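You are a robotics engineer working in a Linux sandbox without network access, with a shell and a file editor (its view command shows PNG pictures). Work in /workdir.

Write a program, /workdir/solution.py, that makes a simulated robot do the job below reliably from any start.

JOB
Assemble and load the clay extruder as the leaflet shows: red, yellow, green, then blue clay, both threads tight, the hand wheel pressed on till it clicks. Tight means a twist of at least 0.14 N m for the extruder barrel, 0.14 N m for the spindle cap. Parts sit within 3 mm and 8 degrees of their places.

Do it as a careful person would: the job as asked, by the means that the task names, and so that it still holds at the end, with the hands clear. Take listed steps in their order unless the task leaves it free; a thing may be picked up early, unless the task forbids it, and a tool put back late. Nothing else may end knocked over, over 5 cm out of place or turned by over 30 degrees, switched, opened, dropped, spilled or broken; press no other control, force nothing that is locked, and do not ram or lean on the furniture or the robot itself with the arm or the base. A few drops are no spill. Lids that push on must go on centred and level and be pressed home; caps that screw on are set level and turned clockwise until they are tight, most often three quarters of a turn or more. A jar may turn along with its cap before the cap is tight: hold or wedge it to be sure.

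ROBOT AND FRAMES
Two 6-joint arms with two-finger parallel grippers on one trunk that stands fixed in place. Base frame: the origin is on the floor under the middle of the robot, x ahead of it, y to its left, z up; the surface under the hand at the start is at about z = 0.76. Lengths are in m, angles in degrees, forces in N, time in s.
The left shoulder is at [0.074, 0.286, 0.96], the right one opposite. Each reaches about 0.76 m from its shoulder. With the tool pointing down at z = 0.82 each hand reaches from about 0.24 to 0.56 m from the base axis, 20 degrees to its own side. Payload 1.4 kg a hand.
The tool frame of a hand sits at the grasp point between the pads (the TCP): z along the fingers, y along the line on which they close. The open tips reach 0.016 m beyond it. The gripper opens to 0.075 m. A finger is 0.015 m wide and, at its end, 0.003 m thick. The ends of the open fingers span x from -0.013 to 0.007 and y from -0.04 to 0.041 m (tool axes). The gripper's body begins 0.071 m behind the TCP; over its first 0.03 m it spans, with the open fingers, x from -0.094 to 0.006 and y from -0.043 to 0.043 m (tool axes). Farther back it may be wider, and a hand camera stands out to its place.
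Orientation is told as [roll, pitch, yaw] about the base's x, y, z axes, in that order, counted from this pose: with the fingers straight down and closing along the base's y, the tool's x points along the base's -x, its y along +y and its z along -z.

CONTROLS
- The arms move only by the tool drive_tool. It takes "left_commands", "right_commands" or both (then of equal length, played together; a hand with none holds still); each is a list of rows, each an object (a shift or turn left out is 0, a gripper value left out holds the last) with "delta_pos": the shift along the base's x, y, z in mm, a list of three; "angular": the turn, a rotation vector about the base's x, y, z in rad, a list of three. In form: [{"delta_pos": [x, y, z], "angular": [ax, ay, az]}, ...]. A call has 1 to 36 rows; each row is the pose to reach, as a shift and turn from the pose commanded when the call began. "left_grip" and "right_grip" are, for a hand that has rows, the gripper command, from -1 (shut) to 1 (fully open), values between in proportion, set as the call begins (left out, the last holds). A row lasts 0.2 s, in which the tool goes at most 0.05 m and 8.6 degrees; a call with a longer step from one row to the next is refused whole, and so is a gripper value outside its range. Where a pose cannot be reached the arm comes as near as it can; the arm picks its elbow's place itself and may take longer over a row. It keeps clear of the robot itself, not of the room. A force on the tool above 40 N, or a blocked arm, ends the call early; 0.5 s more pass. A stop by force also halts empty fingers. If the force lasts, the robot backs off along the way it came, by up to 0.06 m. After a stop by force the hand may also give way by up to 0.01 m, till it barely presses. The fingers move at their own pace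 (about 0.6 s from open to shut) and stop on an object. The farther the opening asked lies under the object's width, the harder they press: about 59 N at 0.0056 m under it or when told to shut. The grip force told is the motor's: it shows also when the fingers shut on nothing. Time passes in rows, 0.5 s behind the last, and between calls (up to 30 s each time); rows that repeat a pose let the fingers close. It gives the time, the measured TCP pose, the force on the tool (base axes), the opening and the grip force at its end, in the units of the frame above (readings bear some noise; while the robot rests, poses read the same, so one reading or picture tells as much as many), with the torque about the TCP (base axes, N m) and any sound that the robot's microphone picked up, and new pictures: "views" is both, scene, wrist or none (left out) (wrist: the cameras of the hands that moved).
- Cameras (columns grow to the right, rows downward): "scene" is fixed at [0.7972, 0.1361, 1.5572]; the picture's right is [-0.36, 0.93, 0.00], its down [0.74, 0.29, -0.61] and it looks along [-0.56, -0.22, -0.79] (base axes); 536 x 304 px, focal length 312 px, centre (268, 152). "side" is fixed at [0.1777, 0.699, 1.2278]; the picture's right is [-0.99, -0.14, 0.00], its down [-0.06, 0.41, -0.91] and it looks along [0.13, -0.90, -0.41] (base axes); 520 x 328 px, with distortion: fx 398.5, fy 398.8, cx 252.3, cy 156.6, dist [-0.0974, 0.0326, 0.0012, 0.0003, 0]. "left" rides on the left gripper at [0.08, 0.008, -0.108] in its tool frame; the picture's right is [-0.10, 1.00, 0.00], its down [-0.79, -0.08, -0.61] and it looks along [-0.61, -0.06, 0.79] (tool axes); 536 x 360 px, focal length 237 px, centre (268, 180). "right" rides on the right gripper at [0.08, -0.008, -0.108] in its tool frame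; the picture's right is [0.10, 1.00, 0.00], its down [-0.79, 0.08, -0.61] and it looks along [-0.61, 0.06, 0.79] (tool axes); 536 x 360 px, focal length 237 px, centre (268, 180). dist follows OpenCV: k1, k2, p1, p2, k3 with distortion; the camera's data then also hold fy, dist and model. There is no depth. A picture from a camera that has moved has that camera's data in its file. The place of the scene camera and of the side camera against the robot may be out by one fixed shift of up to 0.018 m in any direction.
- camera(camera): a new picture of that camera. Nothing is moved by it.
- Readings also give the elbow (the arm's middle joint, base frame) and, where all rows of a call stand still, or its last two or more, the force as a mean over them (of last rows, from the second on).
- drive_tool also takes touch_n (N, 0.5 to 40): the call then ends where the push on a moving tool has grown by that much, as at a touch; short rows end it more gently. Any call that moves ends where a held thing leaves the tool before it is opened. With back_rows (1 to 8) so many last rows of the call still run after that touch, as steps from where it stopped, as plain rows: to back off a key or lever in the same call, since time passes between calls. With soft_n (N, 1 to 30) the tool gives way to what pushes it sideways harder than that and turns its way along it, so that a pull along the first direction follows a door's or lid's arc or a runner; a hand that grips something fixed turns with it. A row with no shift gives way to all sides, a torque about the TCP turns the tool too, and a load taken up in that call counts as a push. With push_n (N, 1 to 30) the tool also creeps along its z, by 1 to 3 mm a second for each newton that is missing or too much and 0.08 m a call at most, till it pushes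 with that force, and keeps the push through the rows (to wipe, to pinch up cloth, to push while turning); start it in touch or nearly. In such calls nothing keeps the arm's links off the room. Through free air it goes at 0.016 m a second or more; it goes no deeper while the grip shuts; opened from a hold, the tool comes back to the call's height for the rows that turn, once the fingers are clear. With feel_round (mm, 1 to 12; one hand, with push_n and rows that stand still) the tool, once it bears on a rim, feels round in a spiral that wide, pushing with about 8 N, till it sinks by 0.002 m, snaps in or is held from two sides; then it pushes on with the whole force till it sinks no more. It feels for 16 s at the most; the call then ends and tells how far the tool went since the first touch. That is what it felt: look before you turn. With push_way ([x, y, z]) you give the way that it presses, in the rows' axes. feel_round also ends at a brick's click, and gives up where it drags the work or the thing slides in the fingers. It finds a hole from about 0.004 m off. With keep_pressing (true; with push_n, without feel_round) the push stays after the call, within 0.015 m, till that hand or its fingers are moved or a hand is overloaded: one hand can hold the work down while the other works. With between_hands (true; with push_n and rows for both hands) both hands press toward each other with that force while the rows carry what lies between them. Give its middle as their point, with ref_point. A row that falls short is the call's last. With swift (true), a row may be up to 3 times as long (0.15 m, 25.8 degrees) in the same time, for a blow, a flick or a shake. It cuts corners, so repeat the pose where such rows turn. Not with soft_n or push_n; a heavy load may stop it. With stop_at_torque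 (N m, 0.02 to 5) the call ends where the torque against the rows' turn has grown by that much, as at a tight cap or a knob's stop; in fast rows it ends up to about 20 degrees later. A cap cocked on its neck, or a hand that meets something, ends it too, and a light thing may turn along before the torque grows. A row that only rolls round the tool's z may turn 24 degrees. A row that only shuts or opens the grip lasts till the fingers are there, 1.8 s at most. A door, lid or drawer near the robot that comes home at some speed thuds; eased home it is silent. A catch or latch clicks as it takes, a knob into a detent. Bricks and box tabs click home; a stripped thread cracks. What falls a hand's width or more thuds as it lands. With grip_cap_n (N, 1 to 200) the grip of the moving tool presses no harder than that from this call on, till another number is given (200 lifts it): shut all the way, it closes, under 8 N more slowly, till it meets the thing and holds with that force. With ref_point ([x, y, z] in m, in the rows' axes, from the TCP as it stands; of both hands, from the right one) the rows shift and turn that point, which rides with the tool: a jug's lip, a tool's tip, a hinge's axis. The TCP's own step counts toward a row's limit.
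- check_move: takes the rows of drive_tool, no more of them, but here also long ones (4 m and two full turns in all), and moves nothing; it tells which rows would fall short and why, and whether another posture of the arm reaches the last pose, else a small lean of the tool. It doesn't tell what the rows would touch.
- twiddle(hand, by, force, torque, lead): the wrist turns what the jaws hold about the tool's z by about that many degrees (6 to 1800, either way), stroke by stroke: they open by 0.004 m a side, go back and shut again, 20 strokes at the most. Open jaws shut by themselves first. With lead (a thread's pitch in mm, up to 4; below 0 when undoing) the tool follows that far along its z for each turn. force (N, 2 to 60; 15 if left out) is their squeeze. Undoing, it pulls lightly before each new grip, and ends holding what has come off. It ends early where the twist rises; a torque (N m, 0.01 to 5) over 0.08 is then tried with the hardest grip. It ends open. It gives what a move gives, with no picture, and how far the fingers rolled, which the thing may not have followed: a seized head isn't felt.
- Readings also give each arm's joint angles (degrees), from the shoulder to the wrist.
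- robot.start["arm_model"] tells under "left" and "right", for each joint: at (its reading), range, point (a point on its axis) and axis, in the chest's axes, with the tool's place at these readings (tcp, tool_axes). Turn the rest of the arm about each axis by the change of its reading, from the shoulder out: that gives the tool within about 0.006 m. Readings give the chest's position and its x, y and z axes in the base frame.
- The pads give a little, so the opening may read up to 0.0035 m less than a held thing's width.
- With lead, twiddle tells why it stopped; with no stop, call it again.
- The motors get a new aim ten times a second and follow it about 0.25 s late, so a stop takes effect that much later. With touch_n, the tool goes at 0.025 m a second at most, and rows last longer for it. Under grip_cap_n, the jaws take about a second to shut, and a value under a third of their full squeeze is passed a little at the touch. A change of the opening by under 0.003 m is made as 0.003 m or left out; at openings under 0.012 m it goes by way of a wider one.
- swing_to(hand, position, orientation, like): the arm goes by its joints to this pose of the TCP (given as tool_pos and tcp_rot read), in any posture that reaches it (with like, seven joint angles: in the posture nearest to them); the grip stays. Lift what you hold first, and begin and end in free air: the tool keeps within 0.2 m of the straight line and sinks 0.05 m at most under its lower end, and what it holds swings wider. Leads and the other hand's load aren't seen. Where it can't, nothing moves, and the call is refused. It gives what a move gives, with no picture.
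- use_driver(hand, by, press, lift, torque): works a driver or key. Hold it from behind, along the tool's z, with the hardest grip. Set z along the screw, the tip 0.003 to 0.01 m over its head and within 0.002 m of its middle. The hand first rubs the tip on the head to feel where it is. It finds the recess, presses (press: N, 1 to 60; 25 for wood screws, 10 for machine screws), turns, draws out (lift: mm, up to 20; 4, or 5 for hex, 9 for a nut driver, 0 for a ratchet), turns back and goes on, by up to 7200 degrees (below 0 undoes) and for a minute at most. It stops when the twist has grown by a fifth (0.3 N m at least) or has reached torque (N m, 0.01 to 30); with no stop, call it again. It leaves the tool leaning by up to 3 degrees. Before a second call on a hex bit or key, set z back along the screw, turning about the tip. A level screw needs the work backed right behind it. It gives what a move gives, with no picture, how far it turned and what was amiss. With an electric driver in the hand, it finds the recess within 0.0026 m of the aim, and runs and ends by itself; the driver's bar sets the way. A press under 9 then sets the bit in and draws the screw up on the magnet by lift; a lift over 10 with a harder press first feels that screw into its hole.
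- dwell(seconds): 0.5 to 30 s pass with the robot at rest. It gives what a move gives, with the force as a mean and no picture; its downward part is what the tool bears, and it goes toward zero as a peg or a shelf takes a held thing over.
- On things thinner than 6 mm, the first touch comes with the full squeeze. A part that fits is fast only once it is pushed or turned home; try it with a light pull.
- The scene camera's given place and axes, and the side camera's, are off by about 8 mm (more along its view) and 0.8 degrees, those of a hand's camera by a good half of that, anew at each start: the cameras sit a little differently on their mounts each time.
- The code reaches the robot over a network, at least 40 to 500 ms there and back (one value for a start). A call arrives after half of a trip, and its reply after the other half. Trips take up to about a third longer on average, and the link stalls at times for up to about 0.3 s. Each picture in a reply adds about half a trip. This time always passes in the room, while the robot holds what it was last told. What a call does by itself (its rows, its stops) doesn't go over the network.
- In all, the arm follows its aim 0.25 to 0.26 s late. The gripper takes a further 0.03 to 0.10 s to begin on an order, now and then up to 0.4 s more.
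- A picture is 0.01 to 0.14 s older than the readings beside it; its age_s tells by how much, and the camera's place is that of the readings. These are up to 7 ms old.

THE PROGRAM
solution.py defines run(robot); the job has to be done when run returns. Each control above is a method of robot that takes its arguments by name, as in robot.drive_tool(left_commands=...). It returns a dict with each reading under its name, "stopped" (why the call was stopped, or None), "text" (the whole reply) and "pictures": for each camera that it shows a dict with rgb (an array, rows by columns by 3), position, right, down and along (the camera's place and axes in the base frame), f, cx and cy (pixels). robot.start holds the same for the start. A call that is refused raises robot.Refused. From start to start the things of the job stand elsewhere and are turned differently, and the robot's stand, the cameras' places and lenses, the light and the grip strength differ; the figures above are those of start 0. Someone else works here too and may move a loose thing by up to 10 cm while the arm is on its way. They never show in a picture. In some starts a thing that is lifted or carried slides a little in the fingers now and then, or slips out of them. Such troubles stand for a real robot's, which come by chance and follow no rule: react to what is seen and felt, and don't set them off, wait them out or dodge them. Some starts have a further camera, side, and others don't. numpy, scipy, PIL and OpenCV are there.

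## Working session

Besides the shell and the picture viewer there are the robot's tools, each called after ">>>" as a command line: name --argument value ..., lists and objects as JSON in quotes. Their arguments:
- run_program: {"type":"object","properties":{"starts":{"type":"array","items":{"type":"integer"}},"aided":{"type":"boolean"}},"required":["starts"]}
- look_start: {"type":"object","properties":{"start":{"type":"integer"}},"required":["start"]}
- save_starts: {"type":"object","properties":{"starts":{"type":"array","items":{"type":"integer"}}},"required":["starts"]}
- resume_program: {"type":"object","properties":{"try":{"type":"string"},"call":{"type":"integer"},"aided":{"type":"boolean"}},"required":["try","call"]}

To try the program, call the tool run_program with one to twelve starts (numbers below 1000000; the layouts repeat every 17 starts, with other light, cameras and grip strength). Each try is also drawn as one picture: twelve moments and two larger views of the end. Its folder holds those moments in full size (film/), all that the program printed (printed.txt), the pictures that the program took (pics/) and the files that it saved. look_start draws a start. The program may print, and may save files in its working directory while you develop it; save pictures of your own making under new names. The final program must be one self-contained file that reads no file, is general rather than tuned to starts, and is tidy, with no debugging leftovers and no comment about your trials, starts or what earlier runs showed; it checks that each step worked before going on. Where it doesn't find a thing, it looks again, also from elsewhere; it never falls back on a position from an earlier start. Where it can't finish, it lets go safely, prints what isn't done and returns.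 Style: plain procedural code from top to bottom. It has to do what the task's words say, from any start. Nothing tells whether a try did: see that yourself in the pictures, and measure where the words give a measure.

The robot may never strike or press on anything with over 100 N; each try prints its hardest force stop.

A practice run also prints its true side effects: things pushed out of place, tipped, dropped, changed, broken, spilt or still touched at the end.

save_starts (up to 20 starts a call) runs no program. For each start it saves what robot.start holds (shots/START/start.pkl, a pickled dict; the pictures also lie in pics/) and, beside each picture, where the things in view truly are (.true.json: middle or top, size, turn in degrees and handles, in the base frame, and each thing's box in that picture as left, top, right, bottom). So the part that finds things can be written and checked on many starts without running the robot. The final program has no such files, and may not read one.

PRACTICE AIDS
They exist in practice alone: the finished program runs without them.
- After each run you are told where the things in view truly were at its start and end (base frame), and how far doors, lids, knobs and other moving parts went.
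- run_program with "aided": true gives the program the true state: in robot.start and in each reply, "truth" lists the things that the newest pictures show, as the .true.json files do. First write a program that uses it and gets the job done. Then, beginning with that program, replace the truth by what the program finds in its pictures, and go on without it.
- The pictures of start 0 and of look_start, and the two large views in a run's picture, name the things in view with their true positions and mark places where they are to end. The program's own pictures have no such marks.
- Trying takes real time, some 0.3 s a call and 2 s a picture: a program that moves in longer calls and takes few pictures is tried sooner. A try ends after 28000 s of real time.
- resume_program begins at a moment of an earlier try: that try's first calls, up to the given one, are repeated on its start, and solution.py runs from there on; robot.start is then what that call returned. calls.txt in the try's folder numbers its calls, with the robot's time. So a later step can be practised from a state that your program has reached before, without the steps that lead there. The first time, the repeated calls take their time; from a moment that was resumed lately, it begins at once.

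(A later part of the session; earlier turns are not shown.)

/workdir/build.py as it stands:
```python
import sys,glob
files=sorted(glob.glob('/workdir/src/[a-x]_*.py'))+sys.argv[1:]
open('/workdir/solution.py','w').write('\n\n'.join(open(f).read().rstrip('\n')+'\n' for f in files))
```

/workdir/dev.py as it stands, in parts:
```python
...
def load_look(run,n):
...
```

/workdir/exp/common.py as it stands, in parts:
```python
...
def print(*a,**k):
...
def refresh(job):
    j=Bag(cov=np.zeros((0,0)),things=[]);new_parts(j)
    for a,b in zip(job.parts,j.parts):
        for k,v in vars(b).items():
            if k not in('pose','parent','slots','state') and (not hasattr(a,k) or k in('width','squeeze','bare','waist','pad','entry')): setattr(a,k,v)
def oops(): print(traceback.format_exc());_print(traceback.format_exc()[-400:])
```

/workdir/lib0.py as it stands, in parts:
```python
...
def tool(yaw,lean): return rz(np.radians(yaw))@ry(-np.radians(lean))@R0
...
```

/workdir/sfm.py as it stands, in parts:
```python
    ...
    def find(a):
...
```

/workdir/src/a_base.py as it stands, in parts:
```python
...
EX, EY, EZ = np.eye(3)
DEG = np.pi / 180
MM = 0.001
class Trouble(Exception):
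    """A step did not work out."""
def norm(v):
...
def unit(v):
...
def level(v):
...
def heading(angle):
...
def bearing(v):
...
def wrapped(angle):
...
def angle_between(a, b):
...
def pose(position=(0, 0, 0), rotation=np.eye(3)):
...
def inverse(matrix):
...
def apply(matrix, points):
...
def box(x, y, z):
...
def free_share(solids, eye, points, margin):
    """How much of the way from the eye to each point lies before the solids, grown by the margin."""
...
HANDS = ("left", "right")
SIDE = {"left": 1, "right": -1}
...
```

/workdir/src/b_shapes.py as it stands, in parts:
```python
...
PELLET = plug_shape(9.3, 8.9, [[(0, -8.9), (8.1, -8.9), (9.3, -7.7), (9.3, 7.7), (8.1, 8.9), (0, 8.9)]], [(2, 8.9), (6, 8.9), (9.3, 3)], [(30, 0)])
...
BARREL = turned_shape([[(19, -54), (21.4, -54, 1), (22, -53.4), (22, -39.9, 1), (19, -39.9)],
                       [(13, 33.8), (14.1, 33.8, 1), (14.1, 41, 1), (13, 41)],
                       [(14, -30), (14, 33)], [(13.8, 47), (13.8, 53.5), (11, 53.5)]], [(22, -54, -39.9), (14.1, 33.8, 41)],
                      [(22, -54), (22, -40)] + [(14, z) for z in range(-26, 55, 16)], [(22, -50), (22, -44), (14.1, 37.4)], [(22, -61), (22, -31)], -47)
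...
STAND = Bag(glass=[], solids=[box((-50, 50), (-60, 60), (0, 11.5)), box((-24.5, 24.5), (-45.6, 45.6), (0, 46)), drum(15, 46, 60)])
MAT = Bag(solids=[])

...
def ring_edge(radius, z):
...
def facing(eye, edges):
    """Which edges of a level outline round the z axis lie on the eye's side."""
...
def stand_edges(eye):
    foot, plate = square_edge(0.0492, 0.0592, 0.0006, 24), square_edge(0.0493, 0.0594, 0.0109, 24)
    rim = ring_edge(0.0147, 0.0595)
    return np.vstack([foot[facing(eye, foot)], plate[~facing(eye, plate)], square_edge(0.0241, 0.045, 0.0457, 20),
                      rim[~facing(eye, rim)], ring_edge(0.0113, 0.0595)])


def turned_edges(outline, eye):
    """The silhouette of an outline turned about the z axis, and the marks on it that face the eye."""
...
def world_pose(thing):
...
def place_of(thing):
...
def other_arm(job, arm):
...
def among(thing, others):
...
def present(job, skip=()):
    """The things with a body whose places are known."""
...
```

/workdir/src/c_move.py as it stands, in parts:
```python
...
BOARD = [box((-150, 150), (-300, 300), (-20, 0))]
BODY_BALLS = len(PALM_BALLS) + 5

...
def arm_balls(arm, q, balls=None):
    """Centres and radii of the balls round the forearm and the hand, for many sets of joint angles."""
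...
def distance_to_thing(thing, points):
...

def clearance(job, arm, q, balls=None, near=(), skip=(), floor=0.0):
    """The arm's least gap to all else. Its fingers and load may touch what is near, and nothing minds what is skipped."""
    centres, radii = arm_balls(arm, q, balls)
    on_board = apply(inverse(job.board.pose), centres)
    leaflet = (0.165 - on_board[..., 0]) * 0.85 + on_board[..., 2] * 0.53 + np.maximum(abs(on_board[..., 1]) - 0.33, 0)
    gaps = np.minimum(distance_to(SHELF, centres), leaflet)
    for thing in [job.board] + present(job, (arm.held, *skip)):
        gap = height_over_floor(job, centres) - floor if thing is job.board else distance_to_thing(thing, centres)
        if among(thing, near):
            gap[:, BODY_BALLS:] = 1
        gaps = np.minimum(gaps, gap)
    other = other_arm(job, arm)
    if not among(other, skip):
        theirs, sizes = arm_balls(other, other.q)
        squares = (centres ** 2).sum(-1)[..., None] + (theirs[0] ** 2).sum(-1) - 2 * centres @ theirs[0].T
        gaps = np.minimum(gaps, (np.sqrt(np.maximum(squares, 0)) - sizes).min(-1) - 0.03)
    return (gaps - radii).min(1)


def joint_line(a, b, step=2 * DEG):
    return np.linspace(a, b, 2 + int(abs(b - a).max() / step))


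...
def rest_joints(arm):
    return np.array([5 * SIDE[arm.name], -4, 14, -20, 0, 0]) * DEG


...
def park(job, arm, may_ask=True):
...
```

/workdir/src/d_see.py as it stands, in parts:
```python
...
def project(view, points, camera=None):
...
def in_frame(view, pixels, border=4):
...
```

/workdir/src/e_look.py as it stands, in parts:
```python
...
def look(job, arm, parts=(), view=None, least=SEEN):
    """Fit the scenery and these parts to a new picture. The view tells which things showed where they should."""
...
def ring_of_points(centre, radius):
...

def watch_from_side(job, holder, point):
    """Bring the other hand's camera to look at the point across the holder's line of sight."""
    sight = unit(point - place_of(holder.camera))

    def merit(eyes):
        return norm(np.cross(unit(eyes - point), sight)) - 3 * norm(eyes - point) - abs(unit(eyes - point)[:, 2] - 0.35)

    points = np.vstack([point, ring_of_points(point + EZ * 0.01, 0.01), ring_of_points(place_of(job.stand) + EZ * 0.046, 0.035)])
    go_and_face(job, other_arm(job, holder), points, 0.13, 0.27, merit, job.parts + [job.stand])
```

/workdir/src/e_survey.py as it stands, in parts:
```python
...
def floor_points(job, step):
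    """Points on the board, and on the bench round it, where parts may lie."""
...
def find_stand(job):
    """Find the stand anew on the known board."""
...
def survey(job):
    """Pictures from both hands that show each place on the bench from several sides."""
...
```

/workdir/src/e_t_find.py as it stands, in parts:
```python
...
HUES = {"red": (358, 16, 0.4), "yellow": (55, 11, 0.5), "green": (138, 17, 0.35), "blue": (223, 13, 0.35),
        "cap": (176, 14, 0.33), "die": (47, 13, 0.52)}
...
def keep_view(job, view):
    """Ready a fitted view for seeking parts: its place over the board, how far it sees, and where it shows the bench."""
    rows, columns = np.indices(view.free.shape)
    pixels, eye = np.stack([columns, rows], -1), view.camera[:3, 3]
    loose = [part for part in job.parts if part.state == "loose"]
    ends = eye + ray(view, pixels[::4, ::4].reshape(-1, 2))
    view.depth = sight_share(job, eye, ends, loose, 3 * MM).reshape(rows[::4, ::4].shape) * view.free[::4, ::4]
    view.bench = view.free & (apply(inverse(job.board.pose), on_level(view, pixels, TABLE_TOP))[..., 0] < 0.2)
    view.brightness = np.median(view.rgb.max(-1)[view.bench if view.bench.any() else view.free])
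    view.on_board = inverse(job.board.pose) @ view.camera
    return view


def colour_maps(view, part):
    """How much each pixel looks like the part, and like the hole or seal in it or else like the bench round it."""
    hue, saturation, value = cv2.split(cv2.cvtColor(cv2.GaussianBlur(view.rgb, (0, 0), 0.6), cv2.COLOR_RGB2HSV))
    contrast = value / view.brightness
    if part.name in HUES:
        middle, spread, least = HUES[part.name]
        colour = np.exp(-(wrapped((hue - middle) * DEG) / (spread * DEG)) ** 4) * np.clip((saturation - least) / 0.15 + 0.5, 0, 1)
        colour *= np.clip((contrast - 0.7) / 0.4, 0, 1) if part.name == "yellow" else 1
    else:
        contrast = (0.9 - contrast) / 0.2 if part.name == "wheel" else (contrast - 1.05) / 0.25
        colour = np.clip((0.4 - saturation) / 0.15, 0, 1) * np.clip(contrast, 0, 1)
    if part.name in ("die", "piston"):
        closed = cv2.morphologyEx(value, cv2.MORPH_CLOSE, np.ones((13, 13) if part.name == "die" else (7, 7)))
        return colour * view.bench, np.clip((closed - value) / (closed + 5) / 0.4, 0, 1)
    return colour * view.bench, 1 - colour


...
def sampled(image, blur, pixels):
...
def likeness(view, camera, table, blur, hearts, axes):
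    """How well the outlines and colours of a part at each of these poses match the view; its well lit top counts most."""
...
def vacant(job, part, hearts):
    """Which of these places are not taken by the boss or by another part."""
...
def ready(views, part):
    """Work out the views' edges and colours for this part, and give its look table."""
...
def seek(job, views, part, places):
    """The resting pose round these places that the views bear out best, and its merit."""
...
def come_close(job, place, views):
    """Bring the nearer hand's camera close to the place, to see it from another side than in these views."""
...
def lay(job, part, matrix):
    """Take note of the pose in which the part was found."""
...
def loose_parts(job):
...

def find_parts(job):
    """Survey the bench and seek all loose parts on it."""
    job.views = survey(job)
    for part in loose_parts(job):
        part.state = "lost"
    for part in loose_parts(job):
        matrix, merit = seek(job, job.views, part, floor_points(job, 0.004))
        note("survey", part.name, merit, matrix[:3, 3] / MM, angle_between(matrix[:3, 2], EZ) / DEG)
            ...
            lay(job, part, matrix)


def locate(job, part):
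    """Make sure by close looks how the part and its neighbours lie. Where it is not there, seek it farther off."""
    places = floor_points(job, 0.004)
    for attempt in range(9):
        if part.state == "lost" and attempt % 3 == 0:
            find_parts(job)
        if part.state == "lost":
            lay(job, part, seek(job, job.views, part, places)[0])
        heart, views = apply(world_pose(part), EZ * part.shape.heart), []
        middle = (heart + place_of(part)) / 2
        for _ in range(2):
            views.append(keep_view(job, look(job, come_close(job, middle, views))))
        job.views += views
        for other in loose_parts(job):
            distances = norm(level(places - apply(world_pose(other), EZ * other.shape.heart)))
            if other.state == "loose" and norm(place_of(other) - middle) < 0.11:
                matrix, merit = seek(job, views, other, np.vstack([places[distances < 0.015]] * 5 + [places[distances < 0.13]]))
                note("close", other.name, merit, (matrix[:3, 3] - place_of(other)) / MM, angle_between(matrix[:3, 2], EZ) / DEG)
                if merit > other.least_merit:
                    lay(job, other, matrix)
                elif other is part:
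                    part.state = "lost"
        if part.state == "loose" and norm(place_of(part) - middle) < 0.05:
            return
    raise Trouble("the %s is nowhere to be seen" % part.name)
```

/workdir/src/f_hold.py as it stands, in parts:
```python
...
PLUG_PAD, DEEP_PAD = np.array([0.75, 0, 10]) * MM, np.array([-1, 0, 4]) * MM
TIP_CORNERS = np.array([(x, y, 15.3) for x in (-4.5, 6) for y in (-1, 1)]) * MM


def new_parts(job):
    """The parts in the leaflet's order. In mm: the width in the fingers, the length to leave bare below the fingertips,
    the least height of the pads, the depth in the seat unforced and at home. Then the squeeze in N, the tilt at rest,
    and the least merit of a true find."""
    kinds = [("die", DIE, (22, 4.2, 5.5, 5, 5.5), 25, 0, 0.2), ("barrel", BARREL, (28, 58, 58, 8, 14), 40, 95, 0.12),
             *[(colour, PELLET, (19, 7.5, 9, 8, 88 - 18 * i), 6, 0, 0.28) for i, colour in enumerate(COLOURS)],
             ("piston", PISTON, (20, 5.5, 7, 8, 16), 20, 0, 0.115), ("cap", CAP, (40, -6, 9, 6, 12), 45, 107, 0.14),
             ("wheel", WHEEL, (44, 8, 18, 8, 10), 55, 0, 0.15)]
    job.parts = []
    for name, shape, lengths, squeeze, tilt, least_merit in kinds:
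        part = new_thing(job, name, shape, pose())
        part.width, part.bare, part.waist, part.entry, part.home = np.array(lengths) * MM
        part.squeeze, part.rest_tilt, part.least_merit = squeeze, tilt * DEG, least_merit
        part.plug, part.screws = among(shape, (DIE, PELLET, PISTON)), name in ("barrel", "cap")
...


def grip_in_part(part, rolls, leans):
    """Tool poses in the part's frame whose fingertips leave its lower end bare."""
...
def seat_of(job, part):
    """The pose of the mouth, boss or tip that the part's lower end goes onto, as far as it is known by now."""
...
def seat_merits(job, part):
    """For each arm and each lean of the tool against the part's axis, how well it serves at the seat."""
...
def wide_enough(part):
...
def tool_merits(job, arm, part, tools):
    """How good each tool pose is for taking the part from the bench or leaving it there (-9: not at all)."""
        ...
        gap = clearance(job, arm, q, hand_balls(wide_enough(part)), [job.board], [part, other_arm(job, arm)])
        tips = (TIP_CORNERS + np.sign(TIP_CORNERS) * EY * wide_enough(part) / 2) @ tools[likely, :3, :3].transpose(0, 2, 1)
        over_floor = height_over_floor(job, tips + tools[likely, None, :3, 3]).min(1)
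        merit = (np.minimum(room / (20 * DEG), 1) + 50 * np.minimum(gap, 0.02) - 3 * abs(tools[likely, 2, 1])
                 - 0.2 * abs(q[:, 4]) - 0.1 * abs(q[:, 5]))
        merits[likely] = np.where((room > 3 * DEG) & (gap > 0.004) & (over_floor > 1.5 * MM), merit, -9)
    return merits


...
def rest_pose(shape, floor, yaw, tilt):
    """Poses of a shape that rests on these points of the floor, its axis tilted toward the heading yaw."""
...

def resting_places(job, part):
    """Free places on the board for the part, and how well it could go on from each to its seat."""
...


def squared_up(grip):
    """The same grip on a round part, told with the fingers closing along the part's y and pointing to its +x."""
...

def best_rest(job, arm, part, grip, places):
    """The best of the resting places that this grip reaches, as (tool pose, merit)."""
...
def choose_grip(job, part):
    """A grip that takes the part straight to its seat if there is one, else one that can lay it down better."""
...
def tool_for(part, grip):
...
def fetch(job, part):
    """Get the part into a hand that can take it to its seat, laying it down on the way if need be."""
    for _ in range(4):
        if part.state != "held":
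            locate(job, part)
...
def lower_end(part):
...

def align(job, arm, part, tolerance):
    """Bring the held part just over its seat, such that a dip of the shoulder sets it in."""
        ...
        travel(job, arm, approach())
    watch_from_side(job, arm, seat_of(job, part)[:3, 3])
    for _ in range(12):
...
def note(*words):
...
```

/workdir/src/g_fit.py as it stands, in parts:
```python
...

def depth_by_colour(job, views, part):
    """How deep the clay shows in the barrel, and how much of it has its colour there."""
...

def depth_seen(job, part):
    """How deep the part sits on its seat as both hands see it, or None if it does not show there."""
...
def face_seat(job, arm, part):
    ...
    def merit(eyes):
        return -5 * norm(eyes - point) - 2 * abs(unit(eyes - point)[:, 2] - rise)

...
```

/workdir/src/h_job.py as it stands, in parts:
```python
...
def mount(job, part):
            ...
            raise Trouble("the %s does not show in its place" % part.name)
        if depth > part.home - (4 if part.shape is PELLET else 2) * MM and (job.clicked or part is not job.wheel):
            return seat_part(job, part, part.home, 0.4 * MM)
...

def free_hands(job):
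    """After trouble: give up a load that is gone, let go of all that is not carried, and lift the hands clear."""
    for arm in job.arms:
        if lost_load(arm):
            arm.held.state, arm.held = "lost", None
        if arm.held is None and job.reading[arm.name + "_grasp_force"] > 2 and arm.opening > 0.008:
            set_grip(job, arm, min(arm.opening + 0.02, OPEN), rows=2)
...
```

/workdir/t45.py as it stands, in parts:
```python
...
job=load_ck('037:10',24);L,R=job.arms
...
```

```bash
cd /workdir && cat > ed.py <<'E'
def sub(f,a,b,c=1):
    f='/workdir/src/'+f if '/' not in f else f
    s=open(f).read();assert a in s,(f,a);open(f,'w').write(s.replace(a,b) if c==0 else s.replace(a,b,c))
def between(f,a,b,new):
    f='/workdir/src/'+f if '/' not in f else f
    s=open(f).read();i=s.index(a);j=s.index(b,i+1) if b else len(s);open(f,'w').write(s[:i]+new+s[j:])
E
python - <<'E'
from ed import *
# colours through the glass
between('e_t_find.py','def colour_maps(','    if part.name in ("die", "piston"):','''def hue_map(view, name, least=None):
    """How much each pixel has this part's hue, and at least its usual saturation or the given one."""
    middle, spread, usual = HUES[name]
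    hue, saturation, _ = cv2.split(view.hsv)
    return np.exp(-(wrapped((hue - middle) * DEG) / (spread * DEG)) ** 4) * np.clip((saturation - (least or usual)) / 0.15 + 0.5, 0, 1)


def colour_maps(view, part):
    """How much each pixel looks like the part, and like the hole or seal in it or else like the bench round it."""
    _, saturation, value = cv2.split(view.hsv)
    contrast = value / view.brightness
    if part.name in HUES:
        colour = hue_map(view, part.name) * (np.clip((contrast - 0.7) / 0.4, 0, 1) if part.name == "yellow" else 1)
    else:
        contrast = (0.9 - contrast) / 0.2 if part.name == "wheel" else (contrast - 1.05) / 0.25
        colour = np.clip((0.4 - saturation) / 0.15, 0, 1) * np.clip(contrast, 0, 1)
''')
sub('e_t_find.py','''    view.brightness = np.median(view.rgb.max(-1)[view.bench if view.bench.any() else view.free])
''','''    view.hsv = cv2.cvtColor(cv2.GaussianBlur(view.rgb, (0, 0), 0.6), cv2.COLOR_RGB2HSV)
    view.brightness = np.median(view.hsv[view.bench if view.bench.any() else view.free, 2])
''')
between('g_fit.py','def depth_by_colour(','def depth_seen(','''def clay_at(job, view, name, points):
    """How much these points in the barrel look like this clay through the glass, and which of them can be seen."""
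    back, pixels = inverse(world_pose(job.barrel)), project(view, points)
    seen = in_frame(view, pixels) & (free_share(BARREL.solids, apply(back, view.camera[:3, 3]), apply(back, points), 0) == 1)
    return seen * sampled(hue_map(view, name, 0.22), 1, np.float32(pixels[None]))[0], seen


def depth_by_colour(job, views, part):
    """How deep the clay shows in the barrel, and how much of it has its colour there."""
    mouth, depths = seat_of(job, part)[:3, 3], np.arange(-22, part.home / MM + 4) * MM
    lines = [clay_at(job, view, part.name, mouth + 9 * MM * heading(angle) - np.outer(depths, EZ))
             for view in views for angle in bearing(view.camera[:3, 3] - mouth) + np.array([-30, 0, 30]) * DEG]
    colour, count = (np.convolve(row, np.ones(17), "valid") for row in np.sum(lines, 0))
    best = np.argmax(colour - 0.4 * count + 300 * depths[16:])
    return depths[16 + best] + MM, colour[best] / (count[best] + 5)


def depth_by_outline(job, views, part):
    """How deep the piston shows in the barrel, and how well; at home it covers the blue clay."""
    depths = np.arange(-3 * MM, part.home + 2 * MM, 0.5 * MM)
    hearts, table = apply(seat_of(job, part), np.outer(part.shape.half - depths, EZ)), ready(views, part)
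    merits = np.mean([likeness(view, view.camera, table, 1, hearts, np.tile(EZ, (len(hearts), 1))) for view in views], 0)
    clay = ring_of_points(apply(seat_of(job, part), -EZ * part.home), 4 * MM)
    bare = max(clay_at(job, view, "blue", clay)[0].mean() for view in views)
    note("piston", merits.max() / 0.2, bare)
    return depths[merits.argmax()], merits.max() / 0.2 - bare * (depths[merits.argmax()] > 8 * MM)


''')
# boss sides
sub('b_shapes.py','''rim[~facing(eye, rim)], ring_edge(0.0113, 0.0595)])''','''rim[~facing(eye, rim)], ring_edge(0.0113, 0.0595), turned_edges(BOSS_SIDE, eye)])''')
sub('b_shapes.py','''MAT = Bag(solids=[])''','''BOSS_SIDE = np.array([(15, 47, 0), (15, 53, 0), (15, 59, 0)]) * MM
MAT = Bag(solids=[])''')
# arm to arm
sub('c_move.py','''        theirs, sizes = arm_balls(other, other.q)
        squares = (centres ** 2).sum(-1)[..., None] + (theirs[0] ** 2).sum(-1) - 2 * centres @ theirs[0].T
        gaps = np.minimum(gaps, (np.sqrt(np.maximum(squares, 0)) - sizes).min(-1) - 0.03)
    return (gaps - radii).min(1)''','''        gaps = np.minimum(gaps, distance_to_balls(centres, *arm_balls(other, other.q)) - 0.02)
        racks, sizes = arm_balls(arm, q, RACK_BALLS)
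        gaps[:, 0] = np.minimum(gaps[:, 0], radii[0] + (distance_to_balls(racks, *arm_balls(other, other.q, RACK_BALLS)) - sizes).min(1))
    return (gaps - radii).min(1)''')
sub('c_move.py','''def clearance(''','''def distance_to_balls(points, centres, radii):
    squares = (points ** 2).sum(-1)[..., None] + (centres[0] ** 2).sum(-1) - 2 * points @ centres[0].T
    return (np.sqrt(np.maximum(squares, 0)) - radii).min(-1)


def clearance(''')
sub('c_move.py','''BODY_BALLS =''','''RACK_BALLS = np.array([[-44, -45, -110, 48], [-44, 45, -110, 48]]) * MM
BODY_BALLS =''')
sub('c_move.py','[5 * SIDE[arm.name], -4, 14, -20, 0, 0]','[22 * SIDE[arm.name], -4, 14, -20, 0, 0]')
E
cat > t50.py <<'E'
exec(open('t45.py').read().split('def gap')[0])
import dev
job.things=[];job.board.pose=pose([0,0,-1]);dev.TABLE_TOP=0;dev.SHELF=[box((0,1),(0,1),(0,1))]
job.board.pose=pose([5,0,-1])
def c(q,qr): R.q=qr;return clearance(job,L,q)[0]
print(np.percentile([c(*s) for s in S],[0,10,50,90,95,100]),c(np.array([-41,41,-10,-29,18,78])*DEG,np.array([16,25,31,-125,33,20])*DEG))
E
OMP_NUM_THREADS=1 python t50.py; OMP_NUM_THREADS=1 python t48.py | grep -v "^piston" | cut -c1-90;  OMP_NUM_THREADS=1 python t48.py | grep "^piston" | awk '{printf "%s/%s ",$2,$3}'
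```

```text
113 737
[-0.0753 -0.0601 -0.0423 -0.0231 -0.0171  0.007 ] 0.028027417460629964
037:1 201 red 85.0/88 0.70 | yellow 30.0/70 0.00 | piston 12.5/16 0.31
037:1 231 yellow 70.0/70 0.83 | green 30.0/52 0.01 | piston 0.5/16 0.42
037:1 260 green 51.0/52 0.90 | blue 30.0/34 0.00 | piston 1.0/16 0.32
037:1 293 blue 33.0/34 0.63 | piston -2.5/16 0.63 | piston -2.5/16 0.63
037:1 298 blue 34.0/34 0.69 | piston -3.0/16 0.48 | piston -3.0/16 0.48
037:1 301 blue 34.0/34 0.71 | piston 4.5/16 0.32 | piston 4.5/16 0.32
037:1 306 blue 34.0/34 0.68 | piston 16.0/16 0.33 | piston 16.0/16 0.33
037:1 308 blue 34.0/34 0.67 | piston 17.5/16 0.30 | piston 17.5/16 0.30
037:1 351 piston 16.5/16 0.93 | piston 16.5/16 0.93
037:10 202 red 85.0/88 0.58 | yellow 30.0/70 0.00 | piston 12.5/16 0.36
037:10 233 yellow 71.0/70 0.60 | green 30.0/52 0.02 | piston 13.5/16 0.33
037:10 261 green 50.0/52 0.83 | blue 30.0/34 0.00 | piston -3.0/16 0.31
037:10 297 blue 33.0/34 0.49 | piston 15.5/16 0.89 | piston 15.5/16 0.89
037:10 356 piston 17.0/16 0.94 | piston 17.0/16 0.94
037:13 193 red 85.0/88 0.44 | yellow 29.0/70 0.00 | piston 12.5/16 0.34
037:13 239 yellow 71.0/70 0.51 | green 30.0/52 0.01 | piston 14.0/16 0.35
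037:13 274 green 51.0/52 0.91 | blue 30.0/34 0.00 | piston 14.0/16 0.05
037:13 309 blue 33.0/34 0.47 | piston 10.5/16 0.24 | piston 10.5/16 0.24
037:13 314 blue 33.0/34 0.49 | piston 14.5/16 0.41 | piston 14.5/16 0.41
037:13 421 blue 33.0/34 0.47 | piston 15.0/16 0.63 | piston 15.0/16 0.63
037:13 423 blue 33.0/34 0.47 | piston 15.0/16 0.66 | piston 15.0/16 0.66
037:13 452 piston 16.5/16 0.95 | piston 16.5/16 0.95
0.31/0.0 0.42/0.0 0.32/0.0 0.63/0.0 0.63/0.0 0.48/0.0 0.48/0.0 0.32/0.0 0.32/0.0 0.33/0.0 0.33/0.0 0.3/0.0 0.3/0.0 0.93/0.0 0.93/0.0 0.36/0.0 0.33/0.0 0.31/0.0 0.89/0.0 0.89/0.0 0.94/0.0 0.94/0.0 0.34/0.0 0.35/0.0 0.05/0.0 0.24/0.0 0.24/0.0 0.41/0.0 0.41/0.0 0.63/0.0 0.63/0.0 0.66/0.0 0.66/0.0 0.95/0.0 0.95/0.0 
```

```bash
cd /workdir && python - <<'E'
from ed import *
between('c_move.py','    other = other_arm(job, arm)\n    if not among(other, skip):','def joint_line(','''    gaps, other = (gaps - radii).min(1), other_arm(job, arm)
    if not among(other, skip):
        gaps = np.minimum(gaps, gap_between((centres, radii), arm_balls(other, other.q)) - 0.02)
        gaps = np.minimum(gaps, gap_between(arm_balls(arm, q, RACK_BALLS), arm_balls(other, other.q, RACK_BALLS)))
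    return gaps


''')
between('c_move.py','def distance_to_balls(','def clearance(','''def gap_between(many, one):
    """The least gap between each of many sets of balls and one other set."""
    squares = (many[0] ** 2).sum(-1)[..., None] + (one[0][0] ** 2).sum(-1) - 2 * many[0] @ one[0][0].T
    return (np.sqrt(np.maximum(squares, 0)) - many[1][:, None] - one[1]).min((1, 2))


''')
sub('g_fit.py','colour[best] / (count[best] + 5)','2 * colour[best] / (count[best] + 5)')
sub('g_fit.py','- 2 * abs(unit(eyes - point)[:, 2] - rise)','- 3 * abs(unit(eyes - point)[:, 2] - rise)')
sub('g_fit.py','    note("piston", merits.max() / 0.2, bare)\n','')
sub('h_job.py','(4 if part.shape is PELLET else 2) * MM','(6 if part.shape is PELLET else 2.5) * MM')
sub('h_job.py','''    free_hands(job)
    find_stand(job)
''','''    free_hands(job)
    for arm in job.arms:
        if arm.held is None:
            park(job, arm)
    find_stand(job)
''')
f='f_hold.py'
sub(f,'(28, 58, 58, 8, 14)','(28, 58, 58, 7.3, 13.3)')
sub(f,'88 - 18 * i','88.6 - 18 * i')
sub(f,'(20, 5.5, 7, 8, 16)','(20, 5.5, 7, 8, 16.6)')
sub(f,'''TIP_CORNERS = np.array([(x, y, 15.3) for x in (-4.5, 6) for y in (-1, 1)]) * MM
''','''TIP_CORNERS = np.array([(x, y, 15.3) for x in (-4.5, 6) for y in (-1, 1)]) * MM
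FINGER_RIM = np.vstack([np.linspace(TIP_CORNERS, TIP_CORNERS * [0, 1, 0] + np.outer([-30, -30, 6, 6], EX) * MM - EZ * 0.013, 12)]).reshape(-1, 3)
''')
sub(f,'''        tips = (TIP_CORNERS + np.sign(TIP_CORNERS) * EY * wide_enough(part) / 2) @ tools[likely, :3, :3].transpose(0, 2, 1)''','''        tips = (FINGER_RIM + np.sign(FINGER_RIM) * EY * wide_enough(part) / 2) @ tools[likely, :3, :3].transpose(0, 2, 1)''')
sub(f,'''                 - 0.2 * abs(q[:, 4]) - 0.1 * abs(q[:, 5]))
        merits[likely]''','''                 - abs(q) @ [0.25, 0, 0, 0, 0.2, 0.1] + 150 * np.minimum(over_floor - 3 * MM, 0))
        merits[likely]''')
sub(f,'''4.2, 5.5, 5, 5.5), 25, 0, 0.2)''','''4.2, 5.5, 5, 5.5), 25, (0, 90), 0.2)''')
sub(f,'40, 95, 0.12)','40, (95,), 0.12)')
sub(f,'6, 0, 0.28)','6, (0, 90), 0.28)')
sub(f,'20, 0, 0.115)','20, (0, 90), 0.115)')
sub(f,'45, 107, 0.14)','45, (107, 0), 0.14)')
sub(f,'55, 0, 0.15)','55, (0, 59, 90), 0.15)')
sub(f,'for name, shape, lengths, squeeze, tilt, least_merit in kinds','for name, shape, lengths, squeeze, tilts, least_merit in kinds')
sub(f,'part.squeeze, part.rest_tilt, part.least_merit = squeeze, tilt * DEG, least_merit','part.squeeze, part.rest_tilts, part.least_merit = squeeze, np.array(tilts) * DEG, least_merit')
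sub(f,'the tilt at rest,\n    and','its tilts at rest,\n    and')
sub('e_t_find.py','part.rest_tilt,','part.rest_tilts[0],')
between(f,'def resting_places(','def squared_up(','''def places_at_tilt(job, part, tilt):
    """Free places on the board for the part at this tilt, and how well it could go on from each to its seat."""
    spots = apply(job.board.pose, [(x, y, 0) for x in (-0.1, -0.06, -0.02, 0.02, 0.06) for y in np.arange(-0.24, 0.25, 0.04)])
    poses = rest_pose(part.shape, spots[:, None], np.arange(0, 360, 15) * DEG, tilt)
    centres = poses[..., None, :3, 3] + part.shape.balls[:, 2:3] * poses[..., None, :3, 2]
    room = np.min([distance_to_thing(thing, centres) - part.shape.balls[:, 3] for thing in present(job, [part])], 0).min(-1)
    merits = np.full(room.shape, -2.0)
    free = room > 0.015
    for (hand, lean), at_seat in part.seat_merits.items():
        if at_seat > -3 and lean % 10 == 0:
            tools = poses[free] @ grip_in_part(part, 0.0, lean * DEG)
            merits[free] = np.maximum(merits[free], at_seat + tool_merits(job, job.arms[HANDS.index(hand)], part, tools))
    if tilt == 0:
        merits[:] = merits.max(1, keepdims=True)
    elif part.plug:
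        merits = np.maximum(merits, np.roll(merits, 12, 1))
    merits = (merits + np.roll(merits, 1, 1) + np.roll(merits, -1, 1)) / 3 + 20 * np.minimum(room, 0.05)
    return poses[free], merits[free]


def resting_places(job, part):
    poses, merits = zip(*[places_at_tilt(job, part, tilt) for tilt in part.rest_tilts])
    return np.concatenate(poses), np.concatenate(merits)


''')
f='e_t_find.py'
between(f,'def find_parts(','def locate(','''def heart_of(part, matrix=None):
    return apply(world_pose(part) if matrix is None else matrix, EZ * part.shape.heart)


def find_parts(job):
    """Survey the bench and seek all loose parts on it. Where two seem to lie in one place, the likelier keeps it."""
    job.views, places = survey(job), floor_points(job, 0.004)
    for part in loose_parts(job):
        part.state = "lost"
    finds = [(part, *seek(job, job.views, part, places)) for part in loose_parts(job)]
    for part, matrix, merit in sorted(finds, key=lambda find: -find[2] / find[0].least_merit):
        if not vacant(job, part, heart_of(part, matrix)[None])[0]:
            matrix, merit = seek(job, job.views, part, places)
        note("survey", part.name, merit, matrix[:3, 3] / MM, angle_between(matrix[:3, 2], EZ) / DEG)
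        if merit > 0.6 * part.least_merit:
            lay(job, part, matrix)


''')
between(f,'def locate(',None,'''def locate(job, part):
    """Make sure by close looks how the part and its neighbours lie. Where it is not there, seek it farther off."""
    places = untried = floor_points(job, 0.004)
    for attempt in range(9):
        if part.state == "lost" and attempt % 4 < 2:
            find_parts(job)
        if part.state == "lost" or norm(level(untried - heart_of(part))).min() > 0.01 and attempt % 4 == 1:
            lay(job, part, seek(job, job.views, part, untried)[0])
        middle, views = (heart_of(part) + place_of(part)) / 2, []
        for _ in range(2):
            views.append(keep_view(job, look(job, come_close(job, middle, views))))
        job.views += views
        for other in loose_parts(job):
            if other.state == "loose" and norm(place_of(other) - middle) < 0.11:
                distances = norm(level(places - heart_of(other)))
                matrix, merit = seek(job, views, other, np.vstack([places[distances < 0.015]] * 5 + [places[distances < 0.13]]))
                note("close", other.name, merit, (matrix[:3, 3] - place_of(other)) / MM, angle_between(matrix[:3, 2], EZ) / DEG)
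                if merit > other.least_merit:
                    lay(job, other, matrix)
                elif other is part:
                    part.state, untried = "lost", untried[norm(level(untried - heart_of(part))) > 0.03]
        if part.state == "loose" and norm(place_of(part) - middle) < 0.05:
            return
    raise Trouble("the %s is nowhere to be seen" % part.name)
''')
sub(f,'''        if part.state == "lost" and attempt % 4 < 2:
            find_parts(job)
        if part.state == "lost" or norm(level(untried - heart_of(part))).min() > 0.01 and attempt % 4 == 1:
''','''        if part.state == "lost" and (attempt == 0 or attempt % 2):
            find_parts(job)
        if part.state == "lost":
''')
# a fresh side view after a failed try
sub('e_look.py','''def watch_from_side(job, holder, point):
    """Bring the other hand's camera to look at the point across the holder's line of sight."""
    sight = unit(point - place_of(holder.camera))

    def merit(eyes):
        return norm(np.cross(unit(eyes - point), sight)) - 3 * norm(eyes - point) - abs(unit(eyes - point)[:, 2] - 0.35)
''','''def watch_from_side(job, holder, point, anew):
    """Bring the other hand's camera to look at the point across the holder's line of sight; anew: from another place."""
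    sight, last = unit(point - place_of(holder.camera)), place_of(other_arm(job, holder).camera)

    def merit(eyes):
        return (norm(np.cross(unit(eyes - point), sight)) - 3 * norm(eyes - point) - abs(unit(eyes - point)[:, 2] - 0.35)
                + 5 * anew * np.minimum(norm(eyes - last), 0.08))
''')
sub('f_hold.py','def align(job, arm, part, tolerance):','def align(job, arm, part, anew, tolerance=0.7 * MM):')
sub('f_hold.py','watch_from_side(job, arm, seat_of(job, part)[:3, 3])','watch_from_side(job, arm, seat_of(job, part)[:3, 3], anew)')
sub('g_fit.py','''    for _ in range(4):
        align(job, arm, part, 0.7 * MM)''','''    for attempt in range(4):
        align(job, arm, part, attempt > 0)''')
E
sed -i "s/or k in('width','squeeze','bare','waist','pad','entry'))/or k in('width','squeeze','bare','waist','pad','entry','home','rest_tilts'))/" exp/common.py
cat >> dev.py <<'E'
def refresh(job):
    j=Bag(cov=np.zeros((0,0)),things=[]);new_parts(j)
    for a,b in zip(job.parts,j.parts):
        for k,v in vars(b).items():
            if k not in('pose','parent','slots','state','turned'): setattr(a,k,v)
E
cat > t51.py <<'E'
from dev import *
job,arm,view,parts=load_look('037:4',244);refresh(job)
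t=time.time();g=choose_grip(job,job.red);print(g.arm.name,g.lean,g.merit,job.red.seat_merits.get((g.arm.name,g.lean)),time.time()-t);tl=tool_for(job.red,g);print(tl[:3,2],tl[:3,3])
P=resting_places(job,job.red);tool,m=best_rest(job,g.arm,job.red,g.in_part,P);print(tool[:3,2],tool[:3,3],m)
for n in (124,125,131,132,141,142,151,152,172,173):
    job,arm,view,parts=load_look('037:4',n);b=(seat_of(job,job.barrel)[:3,3]-lower_end(job.barrel))/MM;v=look(job,arm,parts,view);print(n,v.support,b,(seat_of(job,job.barrel)[:3,3]-lower_end(job.barrel))/MM)
E
OMP_NUM_THREADS=1 python t51.py | sed 's/np.float64//g' | cut -c1-220
```

```text
left -90 1.7088730726252728 None 1.2475414276123047
[ 0.003   0.0163 -0.9999] [0.3429 0.0685 0.7793]
[ 0.  0. -1.] [0.4039 0.2038 0.7883] 6.600045584204701
124 {'mat': (0.9489050178619757), 'stand': (0.9091596237388544), 'barrel': (0.7525909634570762)} [-0.6112  0.4307 -3.3699] [-1.0955  0.5963 -2.9487]
125 {'mat': (0.0), 'stand': (0.8133719189110478), 'barrel': (0.6549281882272304)} [-0.9655  0.65   -5.6007] [ 1.1345  2.3059 -4.071 ]
131 {'mat': (0.950854743540301), 'stand': (0.9044572280965818), 'barrel': (0.6800335077635685)} [0.4451 0.6274 0.0228] [ 0.3529  0.338  -0.4565]
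132 {'mat': (0.0), 'stand': (0.6260596972633586), 'barrel': (0.7434587886861758)} [-0.0727  0.5944 -1.6698] [ 1.3385  1.4917 -1.0278]
141 {'mat': (0.9528694999904751), 'stand': (0.906643267923661), 'barrel': (0.6589440564708996)} [-0.303   0.6836  0.1021] [-0.0804  0.2722 -0.5988]
142 {'mat': (0.0), 'stand': (0.6843454690508525), 'barrel': (0.730639906065205)} [-0.3226  0.5165 -1.0562] [ 1.096   1.4243 -0.8041]
151 {'mat': (0.9442774670976738), 'stand': (0.9054906440451169), 'barrel': (0.7844225956578043)} [0.6383 0.7028 0.3682] [ 0.784   0.1149 -0.0741]
152 {'mat': (0.0), 'stand': (0.7296822707001585), 'barrel': (0.7246427269907322)} [ 0.8231  0.5894 -1.4693] [ 1.6594  0.8693 -0.5993]
172 {'mat': (0.9558408603804049), 'stand': (0.8778849966911197), 'barrel': (0.7886834955357782)} [ 0.7458 -0.5359  7.1548] [-0.0889 -0.1719  6.8995]
173 {'mat': (0.0), 'stand': (0.8329398868061976), 'barrel': (0.7550807533584821)} [-0.343  -0.1894  6.0314] [ 0.1782 -0.0183  6.9075]
```

```bash
cd /workdir && python build.py exp/common.py exp/full.py && python -c "import solution" && cat > sm.py <<'E'
import sys,glob,re
for d in sorted(glob.glob('/workdir/runs/%s_start*'%sys.argv[1]),key=lambda d:int(d.split('start')[1])):
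    T=open(d+'/debug.txt').read().split('\n');done=[l.split()[0] for l in T if l.endswith('is in place')]
    print('##',d.split('_')[-1],'done',len(done),[l for l in T if l.startswith('== end')],'set-ins',sum(l.startswith('set in') for l in T),'grips',sum(l.startswith('grip') for l in T),'surveys',sum(l.startswith('survey wheel') for l in T))
    for i,l in enumerate(T):
        if l.startswith('!!'): print('  ',re.sub(r"[\[\]',]",'',l[11:])[:200])
        if l.startswith('Traceback'): print('  ',[x.strip() for x in T[i:] if x and not x.startswith('==')][-4:])
        if 'heard' in l and 'TEXT' in l: print('  ',l.strip()[:60],end='')
E
```

```text
(no output)
```

>>> run_program --starts '[4,0,2,3,5,6]' --aided true

```text
start 4: the program ran to its end; ended at 326 s after 140 calls; force stops 0; side effects: none; picture: runs/039_start4/film.png
truly, at the start (base frame, m): brass die middle [0.466, 0.02, 0.774], turned -117.0 degrees; clay pellet middle [0.358, 0.066, 0.77], turned 89.0 degrees; clay pellet middle [0.461, -0.252, 0.778], turned -126.0 degrees; clay pellet middle [0.46, -0.027, 0.778], turned -35.0 degrees; clay pellet middle [0.477, -0.137, 0.778], turned -132.0 degrees; piston middle [0.617, 0.217, 0.776], turned -74.0 degrees; extruder barrel middle [0.471, 0.119, 0.788], turned -65.0 degrees; spindle cap middle [0.383, -0.072, 0.779], turned 161.0 degrees; hand wheel middle [0.388, -0.256, 0.782], turned 115.0 degrees; extruder board middle [0.52, -0.04, 0.764], turned -90.0 degrees; extruder stand middle [0.57, -0.04, 0.799], turned -90.0 degrees
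truly, at the end (base frame, m): brass die middle [0.57, -0.041, 0.829], turned -136.0 degrees; clay pellet middle [0.358, 0.066, 0.77], turned 89.0 degrees; clay pellet middle [0.461, -0.252, 0.778], turned -126.0 degrees; clay pellet middle [0.46, -0.027, 0.778], turned -35.0 degrees; clay pellet middle [0.477, -0.137, 0.778], turned -132.0 degrees; piston middle [0.617, 0.217, 0.776], turned -74.0 degrees; extruder barrel middle [0.579, 0.04, 0.788], turned -92.0 degrees; spindle cap middle [0.383, -0.07, 0.779], turned 136.0 degrees; hand wheel middle [0.388, -0.256, 0.782], turned 115.0 degrees; extruder stand middle [0.57, -0.04, 0.799], turned -90.0 degrees; extruder board middle [0.52, -0.04, 0.764], turned -90.0 degrees; extruder leaflet middle [0.799, -0.039, 0.893], turned -88.0 degrees; bead pin middle [0.53, 0.128, 0.515], turned -90.0 degrees; bead pin middle [0.465, 0.128, 0.515], turned -90.0 degrees; notched rack side middle [0.53, 0.203, 0.477], turned -90.0 degrees; baking rack base middle [0.555, -0.012, 0.456], turned -90.0 degrees

start 0: the program ran to its end; ended at 662 s after 324 calls; force stops 0; side effects: none; picture: runs/039_start0/film.png
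truly, at the start (base frame, m): brass die middle [0.212, 0.064, 0.769], turned 131.0 degrees; clay pellet middle [0.286, -0.225, 0.778], turned -68.0 degrees; clay pellet middle [0.278, -0.109, 0.778], turned 66.0 degrees; clay pellet middle [0.316, -0.078, 0.778], turned -89.0 degrees; clay pellet middle [0.209, -0.254, 0.771], turned -98.0 degrees; piston middle [0.252, 0.008, 0.776], turned -12.0 degrees; extruder barrel middle [0.394, 0.224, 0.788], turned -78.0 degrees; spindle cap middle [0.42, -0.379, 0.774], turned 170.0 degrees; hand wheel middle [0.466, -0.332, 0.782], turned -34.0 degrees; extruder board middle [0.37, -0.04, 0.764], turned -90.0 degrees; extruder stand middle [0.42, -0.04, 0.799], turned -90.0 degrees; extruder leaflet middle [0.671, -0.004, 0.893], turned -90.0 degrees
truly, at the end (base frame, m): brass die middle [0.42, -0.04, 0.829], turned -123.0 degrees; clay pellet middle [0.42, -0.041, 0.844], turned -81.0 degrees; clay pellet middle [0.42, -0.039, 0.862], turned 36.0 degrees; clay pellet middle [0.42, -0.04, 0.88], turned -93.0 degrees; clay pellet middle [0.21, -0.254, 0.769], turned -99.0 degrees; piston middle [0.252, 0.008, 0.776], turned -12.0 degrees; extruder barrel middle [0.42, -0.04, 0.869], turned 151.0 degrees; spindle cap middle [0.42, -0.379, 0.774], turned 170.0 degrees; hand wheel middle [0.466, -0.332, 0.782], turned -34.0 degrees; extruder stand middle [0.42, -0.04, 0.799], turned -90.0 degrees; extruder board middle [0.37, -0.04, 0.764], turned -90.0 degrees; extruder leaflet middle [0.671, -0.004, 0.893], turned -90.0 degrees

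start 2: the program ran to its end; ended at 1167 s after 521 calls; force stops 0; side effects: none; picture: runs/039_start2/film.png
truly, at the start (base frame, m): brass die middle [0.527, -0.209, 0.774], turned 60.0 degrees; clay pellet middle [0.409, -0.097, 0.778], turned 170.0 degrees; clay pellet middle [0.342, 0.038, 0.778], turned -41.0 degrees; clay pellet middle [0.43, -0.06, 0.778], turned 75.0 degrees; clay pellet middle [0.402, -0.011, 0.778], turned 63.0 degrees; piston middle [0.449, -0.132, 0.776], turned -14.0 degrees; extruder barrel middle [0.389, 0.214, 0.788], turned 161.0 degrees; spindle cap middle [0.455, 0.075, 0.783], turned 100.0 degrees; hand wheel middle [0.525, -0.289, 0.782], turned 45.0 degrees; extruder board middle [0.47, -0.04, 0.764], turned -90.0 degrees; extruder stand middle [0.52, -0.04, 0.799], turned -90.0 degrees
truly, at the end (base frame, m): brass die middle [0.521, -0.039, 0.829], turned 83.0 degrees; clay pellet middle [0.521, -0.04, 0.844], turned -177.0 degrees; clay pellet middle [0.521, -0.04, 0.862], turned -59.0 degrees; clay pellet middle [0.521, -0.04, 0.88], turned 71.0 degrees; clay pellet middle [0.521, -0.04, 0.898], turned 51.0 degrees; piston middle [0.522, -0.039, 0.914], turned -12.0 degrees; extruder barrel middle [0.521, -0.039, 0.869], turned -113.0 degrees; spindle cap middle [0.521, -0.039, 0.947], turned 168.0 degrees; hand wheel middle [0.521, -0.039, 0.985], turned 70.0 degrees

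start 3: the program ran to its end; ended at 2153 s after 865 calls; force stops 0; side effects: none; picture: runs/039_start3/film.png
truly, at the start (base frame, m): brass die middle [0.489, 0.265, 0.77], turned 169.0 degrees; clay pellet middle [0.469, -0.354, 0.769], turned 68.0 degrees; clay pellet middle [0.37, -0.284, 0.778], turned -171.0 degrees; clay pellet middle [0.548, -0.149, 0.778], turned -137.0 degrees; clay pellet middle [0.54, -0.236, 0.778], turned 28.0 degrees; piston middle [0.383, 0.042, 0.776], turned 131.0 degrees; extruder barrel middle [0.443, 0.17, 0.788], turned -135.0 degrees; spindle cap middle [0.552, -0.31, 0.783], turned -149.0 degrees; hand wheel middle [0.411, -0.055, 0.782], turned -91.0 degrees; extruder board middle [0.47, -0.04, 0.764], turned -90.0 degrees; extruder stand middle [0.52, -0.04, 0.799], turned -90.0 degrees
truly, at the end (base frame, m): brass die middle [0.52, -0.04, 0.829], turned 41.0 degrees; clay pellet middle [0.519, -0.04, 0.844], turned 157.0 degrees; clay pellet middle [0.519, -0.04, 0.862], turned -128.0 degrees; clay pellet middle [0.548, -0.149, 0.778], turned -137.0 degrees; clay pellet middle [0.54, -0.236, 0.778], turned 28.0 degrees; piston middle [0.383, 0.042, 0.776], turned 131.0 degrees; extruder barrel middle [0.52, -0.04, 0.869], turned -148.0 degrees; spindle cap middle [0.552, -0.311, 0.783], turned -135.0 degrees; hand wheel middle [0.411, -0.055, 0.782], turned -91.0 degrees; extruder stand middle [0.52, -0.04, 0.799], turned -90.0 degrees; extruder board middle [0.47, -0.04, 0.764], turned -90.0 degrees; extruder leaflet middle [0.754, -0.057, 0.893], turned -88.0 degrees; baking rack base middle [0.505, -0.012, 0.456], turned -90.0 degrees; bead board middle [0.465, -0.012, 0.455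], turned -90.0 degrees; firm red clay slab middle [0.92, 0.03, 0.764], turned -85.0 degrees; eraser middle [0.92, 0.13, 0.766], turned -70.0 degrees
truly, parts that move: cat's head turns from -20 (shut) to 20 (open) degrees: -0 at the start, -0 to -0 on the way, -0 at the end

start 5: the program ran to its end; ended at 157 s after 57 calls; force stops 0; side effects: none; picture: runs/039_start5/film.png
truly, at the start (base frame, m): brass die middle [0.205, 0.122, 0.765], turned 2.0 degrees; clay pellet middle [0.299, -0.172, 0.778], turned -32.0 degrees; clay pellet middle [0.237, -0.108, 0.778], turned -19.0 degrees; clay pellet middle [0.377, 0.118, 0.778], turned -18.0 degrees; clay pellet middle [0.246, 0.088, 0.778], turned 82.0 degrees; piston middle [0.231, 0.21, 0.776], turned 71.0 degrees; extruder barrel middle [0.391, 0.209, 0.788], turned -81.0 degrees; spindle cap middle [0.447, -0.233, 0.783], turned 42.0 degrees; hand wheel middle [0.327, 0.036, 0.782], turned -155.0 degrees; extruder board middle [0.37, 0.01, 0.764], turned -90.0 degrees; extruder stand middle [0.42, 0.01, 0.799], turned -90.0 degrees; extruder leaflet middle [0.642, -0.006, 0.893], turned -89.0 degrees
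truly, at the end (base frame, m): brass die middle [0.205, 0.122, 0.765], turned 2.0 degrees; clay pellet middle [0.299, -0.172, 0.778], turned -32.0 degrees; clay pellet middle [0.237, -0.108, 0.778], turned -19.0 degrees; clay pellet middle [0.377, 0.118, 0.778], turned -18.0 degrees; clay pellet middle [0.252, 0.037, 0.778], turned 96.0 degrees; piston middle [0.231, 0.21, 0.776], turned 71.0 degrees; extruder barrel middle [0.371, 0.205, 0.788], turned -162.0 degrees; spindle cap middle [0.447, -0.234, 0.783], turned 27.0 degrees; hand wheel middle [0.327, 0.036, 0.782], turned -155.0 degrees; extruder board middle [0.37, 0.01, 0.764], turned -90.0 degrees; extruder stand middle [0.42, 0.01, 0.799], turned -90.0 degrees; extruder leaflet middle [0.642, -0.006, 0.893], turned -89.0 degrees; bead board middle [0.365, 0.038, 0.455], turned -90.0 degrees

start 6: the program ran to its end; ended at 1061 s after 535 calls; force stops 0; side effects: none; picture: runs/039_start6/film.png
truly, at the start (base frame, m): brass die middle [0.388, 0.283, 0.774], turned 81.0 degrees; clay pellet middle [0.553, -0.087, 0.778], turned 17.0 degrees; clay pellet middle [0.574, -0.227, 0.778], turned 1.0 degrees; clay pellet middle [0.359, -0.107, 0.772], turned 39.0 degrees; clay pellet middle [0.41, 0.203, 0.778], turned 5.0 degrees; piston middle [0.53, 0.19, 0.776], turned 18.0 degrees; extruder barrel middle [0.449, -0.024, 0.788], turned -27.0 degrees; spindle cap middle [0.418, -0.176, 0.783], turned 56.0 degrees; hand wheel middle [0.51, -0.176, 0.782], turned 82.0 degrees; extruder board middle [0.52, 0.06, 0.764], turned -90.0 degrees; extruder stand middle [0.57, 0.06, 0.799], turned -90.0 degrees
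truly, at the end (base frame, m): brass die middle [0.57, 0.06, 0.829], turned 55.0 degrees; clay pellet middle [0.569, 0.06, 0.844], turned 56.0 degrees; clay pellet middle [0.569, 0.059, 0.862], turned 11.0 degrees; clay pellet middle [0.57, 0.06, 0.88], turned 104.0 degrees; clay pellet middle [0.569, 0.06, 0.898], turned -6.0 degrees; piston middle [0.569, 0.06, 0.914], turned 5.0 degrees; extruder barrel middle [0.57, 0.06, 0.869], turned 179.0 degrees; spindle cap middle [0.57, 0.06, 0.947], turned -125.0 degrees; hand wheel middle [0.57, 0.06, 0.985], turned 102.0 degrees
```

```bash
cd /workdir && python sm.py 039
```

```text
## start0 done 5 ['== end t=662 cpu=80'] set-ins 5 grips 6 surveys 1
   76 t=155 die the right arm was stopped: row 9 (row 9: the arm would meet the other arm; short by 0.002 m and 4.0 degrees) mount depth_seen face_seat go_and_face travel follow drive
   300 t=586 blue neither hand can get at the blue mount fetch choose_grip
   308 t=611 blue neither hand can get at the blue mount fetch choose_grip
   316 t=637 blue neither hand can get at the blue mount fetch choose_grip
   324 t=662 blue neither hand can get at the blue mount fetch choose_grip
## start2 done 9 ['== end t=1167 cpu=118'] set-ins 9 grips 11 surveys 1
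   TEXT ['heard: snap', 'stopped in row 7 (right hand): the arm## start3 done 3 ['== end t=2152 cpu=689'] set-ins 4 grips 4 surveys 21
   252 t=478 yellow the yellow does not show in its place mount
   405 t=895 yellow the yellow is nowhere to be seen mount fetch locate
   559 t=1312 yellow the yellow is nowhere to be seen mount fetch locate
   712 t=1739 yellow the yellow is nowhere to be seen mount fetch locate
   865 t=2152 yellow the yellow is nowhere to be seen mount fetch locate
## start4 done 1 ['== end t=325 cpu=82'] set-ins 2 grips 2 surveys 2
   84 t=177 barrel the barrel slipped out of the fingers mount set_in align travel follow drive
   118 t=270 barrel neither hand can get at the barrel mount fetch choose_grip
   126 t=290 barrel neither hand can get at the barrel mount fetch choose_grip
   133 t=307 barrel neither hand can get at the barrel mount fetch choose_grip
   140 t=325 barrel neither hand can get at the barrel mount fetch choose_grip
## start5 done 0 ['== end t=156 cpu=44'] set-ins 0 grips 0 surveys 1
   28 t=72 die neither hand can get at the die mount fetch choose_grip
   36 t=97 die neither hand can get at the die mount fetch choose_grip
   43 t=116 die neither hand can get at the die mount fetch choose_grip
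   50 t=135 die neither hand can get at the die mount fetch choose_grip
   57 t=156 die neither hand can get at the die mount fetch choose_grip
## start6 done 9 ['== end t=1061 cpu=107'] set-ins 9 grips 10 surveys 1
   TEXT ['heard: snap', 'stopped in row 7 (left hand): the arm 
```

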